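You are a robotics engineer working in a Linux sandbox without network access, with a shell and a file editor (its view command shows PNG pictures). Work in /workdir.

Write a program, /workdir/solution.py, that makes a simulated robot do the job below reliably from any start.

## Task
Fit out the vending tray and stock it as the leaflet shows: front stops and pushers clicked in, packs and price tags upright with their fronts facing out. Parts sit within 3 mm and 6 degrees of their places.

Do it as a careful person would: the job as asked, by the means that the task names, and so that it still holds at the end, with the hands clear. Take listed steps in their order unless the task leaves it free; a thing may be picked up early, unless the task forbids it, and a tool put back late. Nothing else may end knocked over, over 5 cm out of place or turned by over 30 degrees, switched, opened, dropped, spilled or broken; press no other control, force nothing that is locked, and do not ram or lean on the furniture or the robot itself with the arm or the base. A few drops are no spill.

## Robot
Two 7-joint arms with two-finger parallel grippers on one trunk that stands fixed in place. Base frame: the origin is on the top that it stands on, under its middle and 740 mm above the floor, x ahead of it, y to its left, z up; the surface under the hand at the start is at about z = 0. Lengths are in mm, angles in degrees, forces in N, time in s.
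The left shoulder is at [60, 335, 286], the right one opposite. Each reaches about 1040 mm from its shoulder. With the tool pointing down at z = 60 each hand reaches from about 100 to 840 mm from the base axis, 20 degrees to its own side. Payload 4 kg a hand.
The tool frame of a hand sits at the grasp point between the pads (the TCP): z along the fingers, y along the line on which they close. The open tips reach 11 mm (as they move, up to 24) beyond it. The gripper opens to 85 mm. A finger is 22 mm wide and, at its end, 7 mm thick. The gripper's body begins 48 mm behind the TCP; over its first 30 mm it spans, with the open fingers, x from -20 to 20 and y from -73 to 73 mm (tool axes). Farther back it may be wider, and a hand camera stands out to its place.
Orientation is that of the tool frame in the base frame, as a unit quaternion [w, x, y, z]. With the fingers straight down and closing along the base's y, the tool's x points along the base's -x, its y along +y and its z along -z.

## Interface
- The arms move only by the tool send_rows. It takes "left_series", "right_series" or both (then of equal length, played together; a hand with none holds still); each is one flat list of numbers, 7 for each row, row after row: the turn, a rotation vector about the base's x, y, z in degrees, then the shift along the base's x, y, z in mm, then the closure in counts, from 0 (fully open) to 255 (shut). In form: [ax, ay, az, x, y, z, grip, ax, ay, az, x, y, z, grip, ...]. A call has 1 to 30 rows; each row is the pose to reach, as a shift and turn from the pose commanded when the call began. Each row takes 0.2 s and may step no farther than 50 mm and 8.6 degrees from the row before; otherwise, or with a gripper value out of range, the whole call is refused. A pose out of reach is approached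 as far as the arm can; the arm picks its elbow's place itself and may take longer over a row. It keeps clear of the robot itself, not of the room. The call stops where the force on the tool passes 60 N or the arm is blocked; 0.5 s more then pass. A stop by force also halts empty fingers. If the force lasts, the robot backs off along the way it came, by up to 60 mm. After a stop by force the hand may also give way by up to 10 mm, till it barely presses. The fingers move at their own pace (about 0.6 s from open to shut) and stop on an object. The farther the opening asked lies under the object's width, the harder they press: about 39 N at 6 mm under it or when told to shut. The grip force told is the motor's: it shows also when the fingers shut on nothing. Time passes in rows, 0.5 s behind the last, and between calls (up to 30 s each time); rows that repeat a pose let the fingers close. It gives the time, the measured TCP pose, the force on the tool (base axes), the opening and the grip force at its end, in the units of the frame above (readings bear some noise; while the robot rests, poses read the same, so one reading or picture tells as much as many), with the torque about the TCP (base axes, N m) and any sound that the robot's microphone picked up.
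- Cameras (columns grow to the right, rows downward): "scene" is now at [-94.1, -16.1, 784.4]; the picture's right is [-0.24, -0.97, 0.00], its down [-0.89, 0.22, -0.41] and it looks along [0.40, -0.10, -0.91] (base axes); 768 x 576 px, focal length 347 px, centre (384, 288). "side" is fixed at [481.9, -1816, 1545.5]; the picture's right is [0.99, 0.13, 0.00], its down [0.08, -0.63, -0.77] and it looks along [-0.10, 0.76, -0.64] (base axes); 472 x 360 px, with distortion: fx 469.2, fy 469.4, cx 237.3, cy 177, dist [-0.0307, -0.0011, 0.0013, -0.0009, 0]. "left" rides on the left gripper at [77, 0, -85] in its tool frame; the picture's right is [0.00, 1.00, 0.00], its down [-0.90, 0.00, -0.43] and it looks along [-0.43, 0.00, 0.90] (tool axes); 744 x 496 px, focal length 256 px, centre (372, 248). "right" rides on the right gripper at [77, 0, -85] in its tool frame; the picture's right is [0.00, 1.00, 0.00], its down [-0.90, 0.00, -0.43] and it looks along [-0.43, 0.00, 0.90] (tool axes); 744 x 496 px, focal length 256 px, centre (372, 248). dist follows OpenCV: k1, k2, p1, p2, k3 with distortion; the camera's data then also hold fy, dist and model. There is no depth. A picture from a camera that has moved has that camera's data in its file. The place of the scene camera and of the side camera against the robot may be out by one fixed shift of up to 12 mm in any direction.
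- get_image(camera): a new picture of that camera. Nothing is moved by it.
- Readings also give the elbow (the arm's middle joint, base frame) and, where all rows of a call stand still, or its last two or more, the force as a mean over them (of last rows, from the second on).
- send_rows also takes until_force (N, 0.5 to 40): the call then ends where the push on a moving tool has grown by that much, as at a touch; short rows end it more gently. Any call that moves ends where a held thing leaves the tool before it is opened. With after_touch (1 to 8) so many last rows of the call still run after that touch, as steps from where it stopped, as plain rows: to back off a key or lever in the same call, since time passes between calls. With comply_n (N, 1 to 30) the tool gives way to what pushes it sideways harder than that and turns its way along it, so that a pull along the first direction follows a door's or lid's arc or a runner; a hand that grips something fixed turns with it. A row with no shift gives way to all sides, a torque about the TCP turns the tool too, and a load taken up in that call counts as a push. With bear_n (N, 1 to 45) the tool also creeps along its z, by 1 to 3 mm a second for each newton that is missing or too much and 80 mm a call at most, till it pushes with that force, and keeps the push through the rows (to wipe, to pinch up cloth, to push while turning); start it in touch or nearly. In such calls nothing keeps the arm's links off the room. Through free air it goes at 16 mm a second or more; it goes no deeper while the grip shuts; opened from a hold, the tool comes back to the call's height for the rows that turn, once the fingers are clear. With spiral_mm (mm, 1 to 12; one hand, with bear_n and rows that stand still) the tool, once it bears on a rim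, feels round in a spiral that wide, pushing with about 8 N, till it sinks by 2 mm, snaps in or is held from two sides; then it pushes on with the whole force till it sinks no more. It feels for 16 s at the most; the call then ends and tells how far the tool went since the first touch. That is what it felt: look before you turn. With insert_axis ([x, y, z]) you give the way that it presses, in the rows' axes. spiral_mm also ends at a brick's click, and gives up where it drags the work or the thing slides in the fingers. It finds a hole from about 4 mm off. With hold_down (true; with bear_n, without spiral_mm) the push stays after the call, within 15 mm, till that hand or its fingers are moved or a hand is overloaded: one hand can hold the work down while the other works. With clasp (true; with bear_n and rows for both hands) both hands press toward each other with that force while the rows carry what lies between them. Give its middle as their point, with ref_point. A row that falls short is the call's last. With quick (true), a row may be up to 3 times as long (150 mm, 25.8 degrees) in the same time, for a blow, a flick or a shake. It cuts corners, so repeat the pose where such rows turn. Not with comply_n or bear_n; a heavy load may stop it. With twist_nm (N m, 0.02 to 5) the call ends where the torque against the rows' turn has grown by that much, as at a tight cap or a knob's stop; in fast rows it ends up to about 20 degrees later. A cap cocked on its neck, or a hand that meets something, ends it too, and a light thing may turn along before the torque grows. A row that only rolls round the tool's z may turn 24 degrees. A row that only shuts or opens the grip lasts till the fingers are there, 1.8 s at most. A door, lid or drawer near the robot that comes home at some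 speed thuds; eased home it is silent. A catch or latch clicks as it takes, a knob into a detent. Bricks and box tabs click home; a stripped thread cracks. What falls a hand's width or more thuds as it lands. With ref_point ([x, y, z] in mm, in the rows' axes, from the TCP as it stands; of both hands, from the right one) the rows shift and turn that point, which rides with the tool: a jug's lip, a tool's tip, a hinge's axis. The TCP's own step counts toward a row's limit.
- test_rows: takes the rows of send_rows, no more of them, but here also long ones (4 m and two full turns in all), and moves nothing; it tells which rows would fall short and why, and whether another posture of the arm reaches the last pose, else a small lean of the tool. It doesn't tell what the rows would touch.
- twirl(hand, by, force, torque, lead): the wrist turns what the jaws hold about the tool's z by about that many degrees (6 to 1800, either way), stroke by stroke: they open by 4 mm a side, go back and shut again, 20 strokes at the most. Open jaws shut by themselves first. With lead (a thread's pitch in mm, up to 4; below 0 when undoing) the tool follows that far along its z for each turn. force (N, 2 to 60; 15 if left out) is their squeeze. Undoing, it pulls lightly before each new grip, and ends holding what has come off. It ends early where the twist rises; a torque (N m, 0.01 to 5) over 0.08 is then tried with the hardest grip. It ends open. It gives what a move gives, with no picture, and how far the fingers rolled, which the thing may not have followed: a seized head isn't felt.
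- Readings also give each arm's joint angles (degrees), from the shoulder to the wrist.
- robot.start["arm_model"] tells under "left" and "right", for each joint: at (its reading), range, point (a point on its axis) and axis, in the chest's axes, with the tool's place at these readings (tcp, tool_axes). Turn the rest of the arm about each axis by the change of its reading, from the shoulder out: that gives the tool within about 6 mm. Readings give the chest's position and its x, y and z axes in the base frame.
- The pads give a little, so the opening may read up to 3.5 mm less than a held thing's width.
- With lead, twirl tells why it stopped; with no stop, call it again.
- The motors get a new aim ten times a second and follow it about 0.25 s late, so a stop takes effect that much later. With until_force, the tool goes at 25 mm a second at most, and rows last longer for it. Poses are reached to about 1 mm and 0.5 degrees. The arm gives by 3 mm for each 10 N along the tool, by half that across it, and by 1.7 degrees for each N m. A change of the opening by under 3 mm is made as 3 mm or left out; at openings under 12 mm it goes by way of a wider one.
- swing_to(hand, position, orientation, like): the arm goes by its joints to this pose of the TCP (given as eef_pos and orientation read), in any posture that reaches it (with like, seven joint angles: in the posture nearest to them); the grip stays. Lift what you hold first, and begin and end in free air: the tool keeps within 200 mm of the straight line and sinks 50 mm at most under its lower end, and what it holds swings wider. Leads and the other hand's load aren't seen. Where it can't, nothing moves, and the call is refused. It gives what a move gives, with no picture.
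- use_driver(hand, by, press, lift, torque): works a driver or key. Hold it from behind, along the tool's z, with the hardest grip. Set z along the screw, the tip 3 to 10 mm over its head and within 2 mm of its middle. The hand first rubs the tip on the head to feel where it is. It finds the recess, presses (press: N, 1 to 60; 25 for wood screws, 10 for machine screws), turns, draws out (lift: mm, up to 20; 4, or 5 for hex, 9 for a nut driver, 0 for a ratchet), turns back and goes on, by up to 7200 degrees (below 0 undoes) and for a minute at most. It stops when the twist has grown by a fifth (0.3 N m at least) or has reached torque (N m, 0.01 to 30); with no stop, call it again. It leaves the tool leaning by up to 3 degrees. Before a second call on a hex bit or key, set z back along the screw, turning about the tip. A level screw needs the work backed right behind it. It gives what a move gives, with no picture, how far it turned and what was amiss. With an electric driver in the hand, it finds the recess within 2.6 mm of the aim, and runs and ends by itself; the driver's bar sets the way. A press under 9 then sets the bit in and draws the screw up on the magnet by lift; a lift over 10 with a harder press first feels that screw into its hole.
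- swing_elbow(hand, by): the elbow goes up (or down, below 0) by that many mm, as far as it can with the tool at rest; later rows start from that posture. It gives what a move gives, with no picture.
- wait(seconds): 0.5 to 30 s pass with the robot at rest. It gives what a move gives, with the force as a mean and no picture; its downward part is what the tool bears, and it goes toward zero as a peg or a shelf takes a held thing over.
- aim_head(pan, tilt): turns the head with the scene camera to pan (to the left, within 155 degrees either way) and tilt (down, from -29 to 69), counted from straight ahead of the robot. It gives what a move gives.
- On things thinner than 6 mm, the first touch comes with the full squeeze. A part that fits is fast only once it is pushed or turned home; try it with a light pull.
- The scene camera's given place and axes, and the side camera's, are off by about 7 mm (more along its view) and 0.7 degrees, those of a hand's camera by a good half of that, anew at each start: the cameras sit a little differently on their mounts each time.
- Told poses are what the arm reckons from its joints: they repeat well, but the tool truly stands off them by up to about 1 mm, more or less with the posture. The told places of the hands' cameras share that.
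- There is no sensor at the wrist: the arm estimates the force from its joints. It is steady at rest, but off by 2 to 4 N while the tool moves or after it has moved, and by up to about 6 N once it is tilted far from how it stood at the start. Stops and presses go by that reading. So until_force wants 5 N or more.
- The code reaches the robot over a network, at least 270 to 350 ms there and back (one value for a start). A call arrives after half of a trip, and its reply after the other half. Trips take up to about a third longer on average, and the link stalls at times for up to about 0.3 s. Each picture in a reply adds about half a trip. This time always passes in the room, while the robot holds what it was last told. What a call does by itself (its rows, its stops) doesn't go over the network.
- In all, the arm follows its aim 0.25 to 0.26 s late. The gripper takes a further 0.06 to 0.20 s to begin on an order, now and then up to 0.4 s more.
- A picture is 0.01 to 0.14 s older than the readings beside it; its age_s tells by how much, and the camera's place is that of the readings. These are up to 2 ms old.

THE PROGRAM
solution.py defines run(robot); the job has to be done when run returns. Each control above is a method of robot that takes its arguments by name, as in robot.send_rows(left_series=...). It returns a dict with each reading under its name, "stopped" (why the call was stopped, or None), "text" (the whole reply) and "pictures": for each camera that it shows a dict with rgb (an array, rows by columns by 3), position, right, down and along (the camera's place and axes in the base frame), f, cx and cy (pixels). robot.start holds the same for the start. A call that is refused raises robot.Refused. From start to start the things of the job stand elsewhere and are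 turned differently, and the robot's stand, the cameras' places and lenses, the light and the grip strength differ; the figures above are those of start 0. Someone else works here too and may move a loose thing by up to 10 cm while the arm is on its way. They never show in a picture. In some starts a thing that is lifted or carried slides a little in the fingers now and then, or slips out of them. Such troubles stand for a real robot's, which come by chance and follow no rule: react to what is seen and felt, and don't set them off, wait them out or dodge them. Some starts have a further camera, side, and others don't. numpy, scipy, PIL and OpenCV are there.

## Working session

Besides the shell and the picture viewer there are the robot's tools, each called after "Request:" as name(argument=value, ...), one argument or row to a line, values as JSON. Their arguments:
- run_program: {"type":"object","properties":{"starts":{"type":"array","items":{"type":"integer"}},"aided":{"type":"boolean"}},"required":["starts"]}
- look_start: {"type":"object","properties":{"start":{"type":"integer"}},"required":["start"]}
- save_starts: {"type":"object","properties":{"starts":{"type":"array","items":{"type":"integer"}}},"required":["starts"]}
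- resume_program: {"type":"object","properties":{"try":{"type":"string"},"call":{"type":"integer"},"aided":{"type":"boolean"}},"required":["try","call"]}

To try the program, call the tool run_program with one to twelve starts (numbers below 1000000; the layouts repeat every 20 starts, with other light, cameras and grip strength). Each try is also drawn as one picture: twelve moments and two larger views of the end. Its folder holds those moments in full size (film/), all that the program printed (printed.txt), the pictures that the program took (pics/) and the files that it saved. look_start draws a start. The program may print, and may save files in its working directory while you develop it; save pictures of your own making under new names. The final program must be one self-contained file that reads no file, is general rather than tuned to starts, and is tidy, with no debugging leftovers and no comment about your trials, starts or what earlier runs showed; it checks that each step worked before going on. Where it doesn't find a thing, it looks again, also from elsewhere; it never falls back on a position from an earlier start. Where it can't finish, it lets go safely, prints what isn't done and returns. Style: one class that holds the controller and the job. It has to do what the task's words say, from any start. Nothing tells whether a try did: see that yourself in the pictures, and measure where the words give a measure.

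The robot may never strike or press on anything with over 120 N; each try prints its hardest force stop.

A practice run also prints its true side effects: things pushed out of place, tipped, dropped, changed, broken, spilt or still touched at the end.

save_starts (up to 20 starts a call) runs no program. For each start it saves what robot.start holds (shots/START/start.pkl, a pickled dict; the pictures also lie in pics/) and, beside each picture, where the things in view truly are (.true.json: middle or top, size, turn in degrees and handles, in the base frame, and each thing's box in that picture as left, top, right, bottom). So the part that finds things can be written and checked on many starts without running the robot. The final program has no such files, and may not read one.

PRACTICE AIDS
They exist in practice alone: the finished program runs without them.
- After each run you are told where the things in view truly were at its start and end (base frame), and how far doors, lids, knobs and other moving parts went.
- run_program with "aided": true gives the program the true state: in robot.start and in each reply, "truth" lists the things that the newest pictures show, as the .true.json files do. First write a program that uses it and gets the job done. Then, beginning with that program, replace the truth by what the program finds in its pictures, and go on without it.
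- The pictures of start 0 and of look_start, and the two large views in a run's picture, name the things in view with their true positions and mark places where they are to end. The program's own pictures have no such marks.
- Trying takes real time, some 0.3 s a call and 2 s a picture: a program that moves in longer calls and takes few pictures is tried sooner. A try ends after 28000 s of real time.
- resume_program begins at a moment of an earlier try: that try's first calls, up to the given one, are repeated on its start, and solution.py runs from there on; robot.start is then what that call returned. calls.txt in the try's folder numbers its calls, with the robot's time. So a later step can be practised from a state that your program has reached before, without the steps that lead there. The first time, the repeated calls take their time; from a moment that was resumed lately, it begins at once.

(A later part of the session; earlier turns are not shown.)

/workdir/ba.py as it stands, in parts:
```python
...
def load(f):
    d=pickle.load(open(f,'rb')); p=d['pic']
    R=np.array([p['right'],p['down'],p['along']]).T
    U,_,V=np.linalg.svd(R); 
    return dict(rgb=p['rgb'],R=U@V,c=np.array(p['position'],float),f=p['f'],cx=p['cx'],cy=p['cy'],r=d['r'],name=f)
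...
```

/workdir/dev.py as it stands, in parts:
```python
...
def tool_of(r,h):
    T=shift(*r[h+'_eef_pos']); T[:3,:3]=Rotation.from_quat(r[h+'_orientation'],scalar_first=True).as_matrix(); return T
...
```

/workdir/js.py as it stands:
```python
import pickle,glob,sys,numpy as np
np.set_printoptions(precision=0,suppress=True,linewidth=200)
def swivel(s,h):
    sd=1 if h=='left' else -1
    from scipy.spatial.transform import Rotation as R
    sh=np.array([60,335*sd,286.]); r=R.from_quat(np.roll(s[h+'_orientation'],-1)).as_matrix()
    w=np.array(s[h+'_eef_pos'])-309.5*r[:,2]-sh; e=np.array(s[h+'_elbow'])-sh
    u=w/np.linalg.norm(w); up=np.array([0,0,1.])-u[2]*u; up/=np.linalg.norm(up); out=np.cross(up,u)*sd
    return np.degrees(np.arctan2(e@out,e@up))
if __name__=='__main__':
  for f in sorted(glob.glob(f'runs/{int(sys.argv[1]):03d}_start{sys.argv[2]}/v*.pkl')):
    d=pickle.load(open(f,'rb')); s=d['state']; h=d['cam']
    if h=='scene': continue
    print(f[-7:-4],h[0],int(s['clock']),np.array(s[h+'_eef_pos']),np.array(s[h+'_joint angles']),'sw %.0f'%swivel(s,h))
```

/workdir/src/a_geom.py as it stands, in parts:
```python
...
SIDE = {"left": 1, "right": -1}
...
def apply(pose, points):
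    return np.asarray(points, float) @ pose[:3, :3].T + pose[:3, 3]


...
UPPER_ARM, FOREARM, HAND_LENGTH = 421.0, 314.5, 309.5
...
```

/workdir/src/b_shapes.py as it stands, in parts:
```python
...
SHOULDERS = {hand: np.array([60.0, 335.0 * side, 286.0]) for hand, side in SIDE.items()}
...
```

View /workdir/pics/a.png

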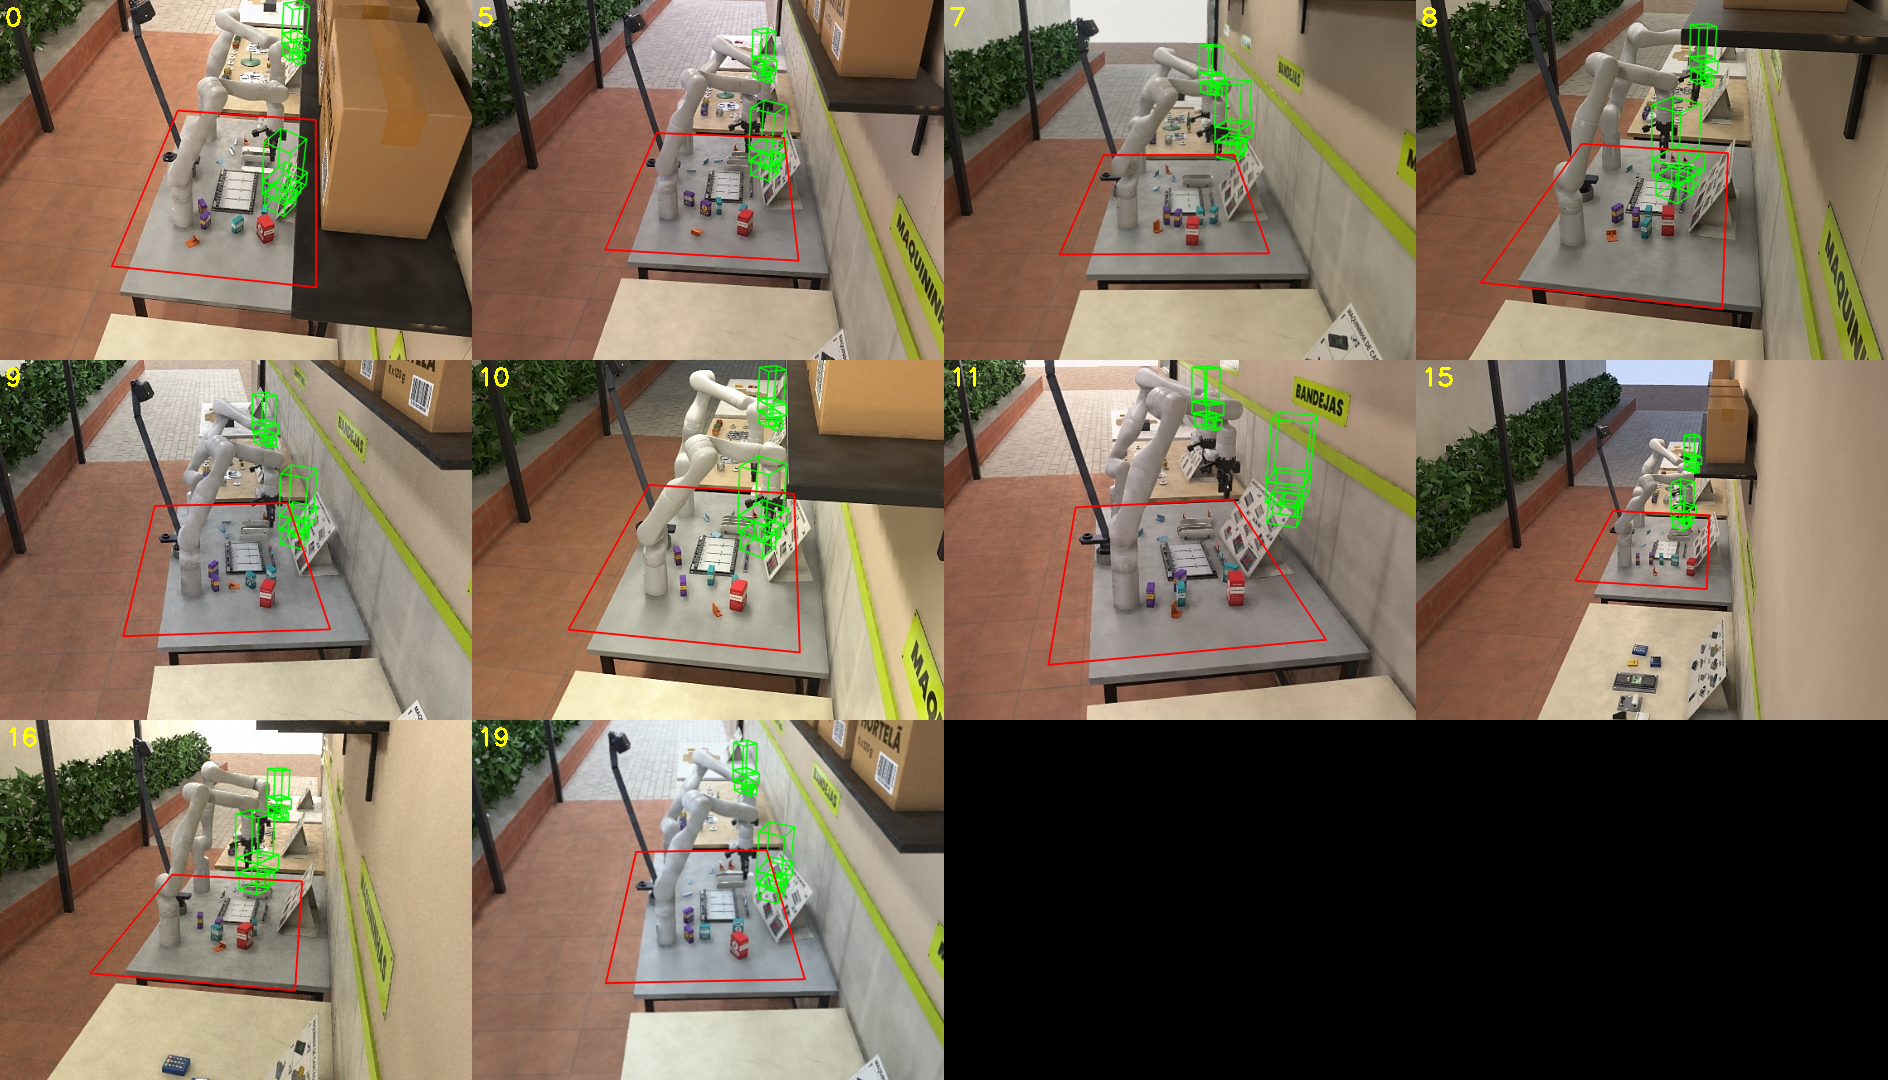

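```bash
cd /workdir; export OMP_NUM_THREADS=1; python3 - <<'E'
from dev import *
from js import swivel
for s in (0,1,4,10,13,2,5,6):
    R=[]
    for f in sorted(glob.glob(f'runs/011_start{s}/v*.pkl')):
        d=pickle.load(open(f,'rb')); st=d['state']; h=d['cam']
        if h=='scene': continue
        T=tool_of(st,h); w=apply(T,-HAND_LENGTH*Z)-SHOULDERS[h]; sp=np.linalg.norm(w)
        lean=90-np.degrees(np.arcsin(w[2]/sp))-np.degrees(np.arccos((UPPER_ARM**2+sp**2-FOREARM**2)/(2*UPPER_ARM*sp)))
        R.append([int(f[-7:-4]),SIDE[h],lean,swivel(st,h),*st[h+'_joint angles']])
    R=np.array(R); np.set_printoptions(precision=0)
    print(s,'min',R[:,2:].min(0),'max',R[:,2:].max(0))
    for r in R[(R[:,5]<6)|(np.abs(R[:,6])>85)][:14]: print('    ',r)
E
```

```text
0 min [ -16.  -88. -137.  -70. -141.   25.  -68.   31. -114.] max [ 71.  47.  69.  72.  30. 136.  52.  98. 175.]
     [  6.   1. -12. -28. -32. -20. -45. 118. -15.  77.  82.]
     [  8.  -1.  -6. -31. -42. -19. -63. 110. -17.  80.  74.]
     [  9.  -1.   9. -44. -83. -34. -90. 131. -42.  57.  49.]
     [  10.   -1.   24.  -31. -100.  -34. -124.  132.  -50.   38.  104.]
     [  11.   -1.   16.  -19. -106.  -20. -134.  122.  -21.   45.  156.]
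     [  12.   -1.  -16.   32. -134.   26. -132.  121.   19.   78.   84.]
     [  13.   -1.    6.  -25. -137.  -17. -104.  101.  -17.   75.  127.]
     [ 15.   1.  17. -63. -71. -43. -86.  84. -44.  98.  70.]
     [  16.    1.   27.  -54.  -77.  -49. -102.  104.  -51.   72.   20.]
     [  17.    1.   38.  -43.  -86.  -51. -122.  101.  -51.   59.   74.]
     [  18.    1.   33.  -29.  -95.  -39. -136.   92.  -30.   61.  138.]
     [ 19.   1. -12. -31. -36. -22. -47. 118. -16.  77.  84.]
     [ 21.  -1.  -6. -70. -67. -43. -54. 110. -34.  97. 108.]
     [ 22.  -1.   9. -88. -89. -66. -64. 132. -55.  91.  77.]
1 min [ -18.  -45.  -92.  -59. -135.   40.  -45.   30.  -85.] max [ 64.  62.  55.  67.  14. 133.  64.  81. 130.]
     [   6.    1.  -18.   39.  -92.   30. -134.  122.   22.   81.   40.]
     [ 12.  -1. -18. -18. -34. -21. -24. 123.  -8.  76. 104.]
     [  30.   -1.   38.  -38.  -76.  -46. -129.   82.  -37.   69.   70.]
     [  31.   -1.   42.  -34.  -78.  -49. -135.   86.  -38.   61.   70.]
     [  32.   -1.   34.  -35.  -88.  -43. -128.  102.  -40.   56.   66.]
     [  33.   -1.   48.  -45.  -92.  -56. -127.   63.  -42.   79.   38.]
     [  34.   -1.   51.  -45.  -92.  -59. -128.   67.  -45.   74.   39.]
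     [  35.   -1.   28.  -32.  -89.  -38. -126.  113.  -40.   50.   75.]
     [ 36.   1.  12.  58. -90.  49. -91. 130.  42.  57.  58.]
4 min [ -19.  -98. -146.  -76. -137.   27.  -81.   30.  -61.] max [ 67.  37.  40.  49.  -2. 131.  48. 117. 172.]
     [  2.   1.   5. -98. -78. -61. -52.  99. -51. 117. 107.]
     [  3.   1.  18. -92. -82. -72. -68. 119. -63. 100.  56.]
     [  4.   1.  31. -77. -80. -70. -88. 117. -71.  83. 107.]
     [  5.   1.  25. -57. -83. -50. -98. 108. -52.  73. 172.]
     [  6.   1. -19. -51. -75. -34. -40. 122. -21.  85. 132.]
     [   7.    1.    6.  -40. -116.  -26.  -89.  101.  -27.   80.  122.]
     [  9.   1.   6. -67. -67. -43. -70.  98. -40.  98.  88.]
     [ 10.   1.  17. -63. -77. -52. -86. 119. -54.  75.  43.]
     [  11.    1.   31.  -50.  -85.  -51. -109.  117.  -59.   59.   96.]
     [  12.    1.   24.  -33.  -92.  -35. -122.  108.  -35.   57.  156.]
     [ 13.   1. -18. -34. -56. -26. -36. 122. -15.  80. 116.]
     [ 19.  -1. -18. -27. -45. -23. -31. 122. -12.  78. 109.]
     [  52.   -1.   66.  -74.  -96.  -73. -104.   27.  -80.   88.   41.]
     [  53.   -1.   67.  -73.  -93.  -76. -104.   33.  -81.   83.   45.]
10 min [ -19.  -72. -148.  -76. -125.   17.  -69.   19. -118.] max [ 71.  41. 100.  65.  52. 136.  46. 101. 158.]
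     [  6.   1. -16. -33. -42. -24. -38. 121. -16.  78.  99.]
     [  8.  -1.   0. -39. -56. -24. -76. 104. -24.  83.  74.]
     [  9.  -1.  14. -57. -80. -46. -86. 125. -50.  69.  48.]
     [  10.   -1.   28.  -43.  -90.  -45. -113.  124.  -56.   51.  102.]
     [  11.   -1.   20.  -28.  -96.  -29. -125.  115.  -30.   52.  158.]
     [ 12.  -1. -19. -27. -62. -23. -31. 122. -12.  78. 126.]
     [  30.   -1.   71.  -72. -105.  -73. -107.   17.  -69.  101.   16.]
     [  31.   -1.   70.  -72. -102.  -76. -107.   26.  -69.   95.   21.]
     [  32.   -1.   28.  -44.  -74.  -44. -112.  114.  -50.   58.   76.]
     [  36.   -1.   38.  -61.  -82.  -58. -105.   82.  -53.   87.   27.]
     [  37.   -1.   44.  -60.  -82.  -63. -108.   86.  -58.   81.   30.]
     [  38.   -1.   36.  -62. -148.  -58. -102.   86.  -50.   88.   48.]
     [  39.   -1.   40.  -61. -148.  -62. -106.   93.  -57.   78.   52.]
13 min [ -16.  -28.  -65.  -22.  -90.   61.  -13.   31. -129.] max [ 51.  55.  70.  54.  12. 134.  51.  78. 133.]
     [  6.   1. -15. -18. -24. -18. -30. 120.  -9.  75.  88.]
     [ 12.  -1. -16. -28. -65. -22. -36. 121. -13.  78. 124.]
     [ 89.  -1.  13.  55.   1.  44. -90. 112.  46.  75.  73.]
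2 min [ -16.  -75. -155.  -65. -156.   79.  -66.   31.  -33.] max [ 40.  36.  44.  46. -15. 125.  37.  99. 156.]
     [  6.   1. -12. -19. -16. -16. -37. 118. -10.  74.  73.]
     [   8.   -1.   -0.   -4. -109.   -0. -142.  105.   -0.   75.   58.]
     [   9.   -1.   15.  -15. -121.  -18. -141.  124.  -16.   43.   21.]
     [  10.   -1.   27.  -14. -127.  -29. -154.  125.  -25.   31.   82.]
     [  11.   -1.   20.  -12. -129.  -22. -156.  115.  -12.   46.  150.]
     [  12.   -1.  -16.   20. -149.   21. -139.  121.   14.   76.   95.]
     [  13.   -1.   13.  -23. -155.  -19. -125.   93.  -16.   76.  122.]
     [ 15.   1.  20. -52. -82. -38. -99.  79. -38.  93.  68.]
     [ 16.   1.  29. -65. -84. -57. -95.  99. -58.  81.  28.]
     [  17.    1.   40.  -55.  -89.  -59. -112.   96.  -58.   68.   82.]
     [  18.    1.   36.  -40.  -97.  -46. -125.   86.  -40.   69.  149.]
     [ 19.   1. -12. -46. -51. -30. -50. 118. -23.  82.  99.]
     [  20.    1.   15.  -41. -117.  -30. -104.   90.  -30.   84.  105.]
     [ 22.   1.  21. -63. -81. -44. -89.  79. -45.  99.  74.]
5 min [ -15.  -74. -123.  -63. -120.   85.  -65.   67.   38.] max [ 37. -41. -62. -30. -46. 120. -22.  96. 161.]
     [  2.   1.  16. -53. -80. -37. -93.  85. -37.  92.  75.]
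     [  3.   1.  26. -68. -86. -58. -90. 105. -59.  82.  38.]
     [   4.    1.   37.  -56.  -90.  -58. -108.  102.  -60.   68.   91.]
     [   5.    1.   33.  -42.  -97.  -45. -120.   93.  -41.   67.  157.]
     [  6.   1. -15. -49. -62. -32. -46. 120. -22.  84. 113.]
     [   7.    1.   14.  -41. -123.  -30. -103.   91.  -30.   83.  112.]
     [  9.   1.  16. -59. -80. -41. -88.  85. -41.  95.  79.]
     [ 10.   1.  26. -73. -86. -62. -86. 105. -62.  86.  41.]
     [  11.    1.   37.  -63.  -89.  -62. -103.  102.  -65.   74.   94.]
     [  12.    1.   33.  -48.  -95.  -48. -114.   92.  -46.   71.  160.]
     [ 13.   1. -15. -57. -69. -36. -46. 120. -25.  87. 121.]
     [  14.    1.   14.  -49. -121.  -35.  -95.   91.  -35.   87.  117.]
     [ 16.   1.  16. -60. -80. -41. -87.  85. -41.  96.  79.]
     [ 17.   1.  26. -74. -85. -62. -86. 105. -62.  86.  41.]
6 min [ -15.  -86. -119.  -72. -111.   85.  -72.   73.   39.] max [ 38. -50. -68. -36. -43. 120. -26. 106. 167.]
     [  2.   1.  16. -78. -81. -51. -74.  85. -51. 106.  87.]
     [  3.   1.  26. -86. -86. -70. -77. 104. -67.  97.  44.]
     [  4.   1.  38. -77. -86. -72. -91. 101. -72.  86.  96.]
     [  5.   1.  33. -64. -90. -58. -98.  92. -58.  82. 167.]
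     [  6.   1. -15. -76. -79. -46. -43. 120. -29.  96. 133.]
     [   7.    1.   14.  -65. -119.  -45.  -81.   92.  -44.   96.  126.]
     [  9.   1.  16. -62. -79. -42. -86.  85. -43.  97.  79.]
     [ 10.   1.  26. -75. -84. -63. -85. 104. -62.  88.  39.]
     [  11.    1.   38.  -64.  -87.  -64. -101.  102.  -66.   75.   92.]
     [  12.    1.   33.  -50.  -92.  -50. -111.   92.  -48.   73.  160.]
     [ 13.   1. -15. -62. -68. -38. -45. 120. -26.  89. 120.]
     [  14.    1.   14.  -51. -118.  -36.  -92.   92.  -36.   87.  117.]
     [ 16.   1.  16. -62. -79. -43. -85.  85. -43.  97.  79.]
     [ 17.   1.  27. -77. -84. -64. -84. 104. -63.  89.  40.]
```

```bash
cd /workdir; cat t7.py; grep -nE "inspect|FIT|!!|== fill|OK" runs/011_start0/log.txt | tail -52 | cut -c1-150 | sed 's/  */ /g' | grep -E "pack|inspect|!!"; cat runs/011_start0/printed.txt
```

```text
from rv import *
import glob,time
n=0
for f in sorted(glob.glob('runs/011_start*/v0[12345]*.pkl')):
    J,v,T=loadf(f)
    if v.hand=='scene' or not T or v.camera[2,3]>260 or J.tray is None or not J.mounts: continue
    for p in J.standing():
        if p.shape is not DIVIDER or p.place: continue
        c=apply(p.pose,p.shape.middle)
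        if np.linalg.norm(c[:2]-J.tool(v.hand)[:2,3])>45: continue
        m=[t for t in T if 'divider' in t['name'] and np.linalg.norm(c-t['centre'])<20]
        if not m: continue
        off=(np.array(m[0]['centre'])-c)@p.pose[:3,0]
        out=[]
        for x in (-12,-6,0,6,12):
            r=rate([v],p,resting(p,p.pose@shift(off+x),J.fixtures()),ON_TOP,J.standing(p),J.fixtures(),(6,3,1.5))
            out.append((r.merit,(apply(r.pose,p.shape.middle)-m[0]['centre'])@p.pose[:3,0]))
        b=max(out)
        bad=[o[0] for o in out if abs(o[1])>2.5]
        print(f[5:],'up' if abs(p.pose[2,2])>.5 else 'flat',f'z{v.camera[2,3]:.0f}',' '.join(f'{a:.2f}/{d:.1f}' for a,d in out),'| best %.1f margin %.2f'%(b[1],b[0]-max(bad+[0])))
767:1032.7 OK purple small pack at x -22, y 70
768:1032.7 == fill purple small pack at x -49, y 70 call 445
770:1032.7 !! pick no clear way for the left hand
771:1032.7 == fill purple small pack at x -49, y 70 call 445
808:1085.6 FIT purple small pack m0.71 sh0.37 L0 [-0.5 -0.4 0. ] 0.1 true-est [-1.6 -0.9 0. ] yaw -0 tilt 0
809:1085.6 OK purple small pack at x -49, y 70
810:1085.6 == fill teal small pack at x -22, y -70 call 469
839:1119.9 FIT teal small pack m0.73 sh0.86 L0 [0.3 0.4 0. ] 0.3 true-est [ 0.6 -0.9 0. ] yaw -0 tilt 0
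840:1119.9 OK teal small pack at x -22, y -70
841:1119.9 == fill teal small pack at x -49, y -70 call 486
867:1154.5 FIT teal small pack m0.74 sh0.54 L1 [0.1 0.9 0. ] 0.1 true-est [-0.1 -0.1 0. ] yaw -0 tilt 0
868:1154.5 OK teal small pack at x -49, y -70
869:1154.5 == fill red large pack at x -36, y 0 call 503
891:1188.3 FIT red large pack m0.76 sh0.94 L3 [ 0.2 -0.3 0. ] 0.2 true-est [ 0.5 -0.9 0.5] yaw -0 tilt 0
892:1188.3 OK red large pack at x -36, y 0
893:1188.3 - inspect
928:1200.8 FIT purple small pack m0.85 sh0.46 L0 [-1.7 0.9 -1.4] 1.8 true-est [-3.8 0.2 0. ] yaw -0 tilt 0
929:1200.8 FIT purple small pack m0.59 sh0.85 L1 [-2.8 0.6 0. ] 0.3 true-est [-3.8 0.2 0. ] yaw -0 tilt 0
930:1200.8 FIT purple small pack m0.66 sh0.87 L2 [-1.8 -0.6 -0. ] 0.2 true-est [-1.3 -0.7 0. ] yaw -0 tilt 0
931:1200.8 FIT purple small pack m0.64 sh0.52 L0 [-0.2 -0. 0. ] 0.2 true-est [-1.3 -0.7 0. ] yaw -0 tilt 0
932:1200.8 FIT teal small pack m0.84 sh0.49 L1 [ 0.6 -0.5 0. ] 0.4 true-est [ 0.4 -0.8 0. ] yaw -0 tilt 0
933:1200.8 FIT teal small pack m0.66 sh0.80 L0 [ 0.3 0.3 -0. ] 0.0 true-est [ 0.4 -0.8 0. ] yaw -0 tilt 0
934:1200.8 FIT teal small pack m0.71 sh0.89 L3 [ 0.4 0.6 -0. ] 0.3 true-est [-0.1 0.3 0. ] yaw -0 tilt 0
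935:1200.8 FIT teal small pack m0.78 sh0.53 L1 [-0.1 0.4 0. ] 0.1 true-est [-0.1 0.3 0. ] yaw -0 tilt 0
936:1200.8 FIT red large pack m0.67 sh0.97 L5 [ 0.7 -0. 0. ] 0.1 true-est [ 0.5 -0.8 0.5] yaw -0 tilt 0
937:1200.8 FIT red large pack m0.78 sh0.94 L5 [ 0.2 -0. 0. ] 0.2 true-est [ 0.5 -0.8 0.5] yaw -0 tilt 0
Survey: the right hand fell short of its pose
white divider at x -8, y 100: the right hand fell short of its pose
white divider at x -8, y 100: the divider cannot be grasped where it is
white divider at x -8, y 100: the right hand fell short of its pose
white divider at x -8, y 100: the divider does not stay in one place
blue front stop at x -72, y -70: the right hand fell short of its pose
purple small pack at x -49, y 70: no clear way for the left hand
The tray is fitted out and stocked.
cpu 135 clock 1207.8
```

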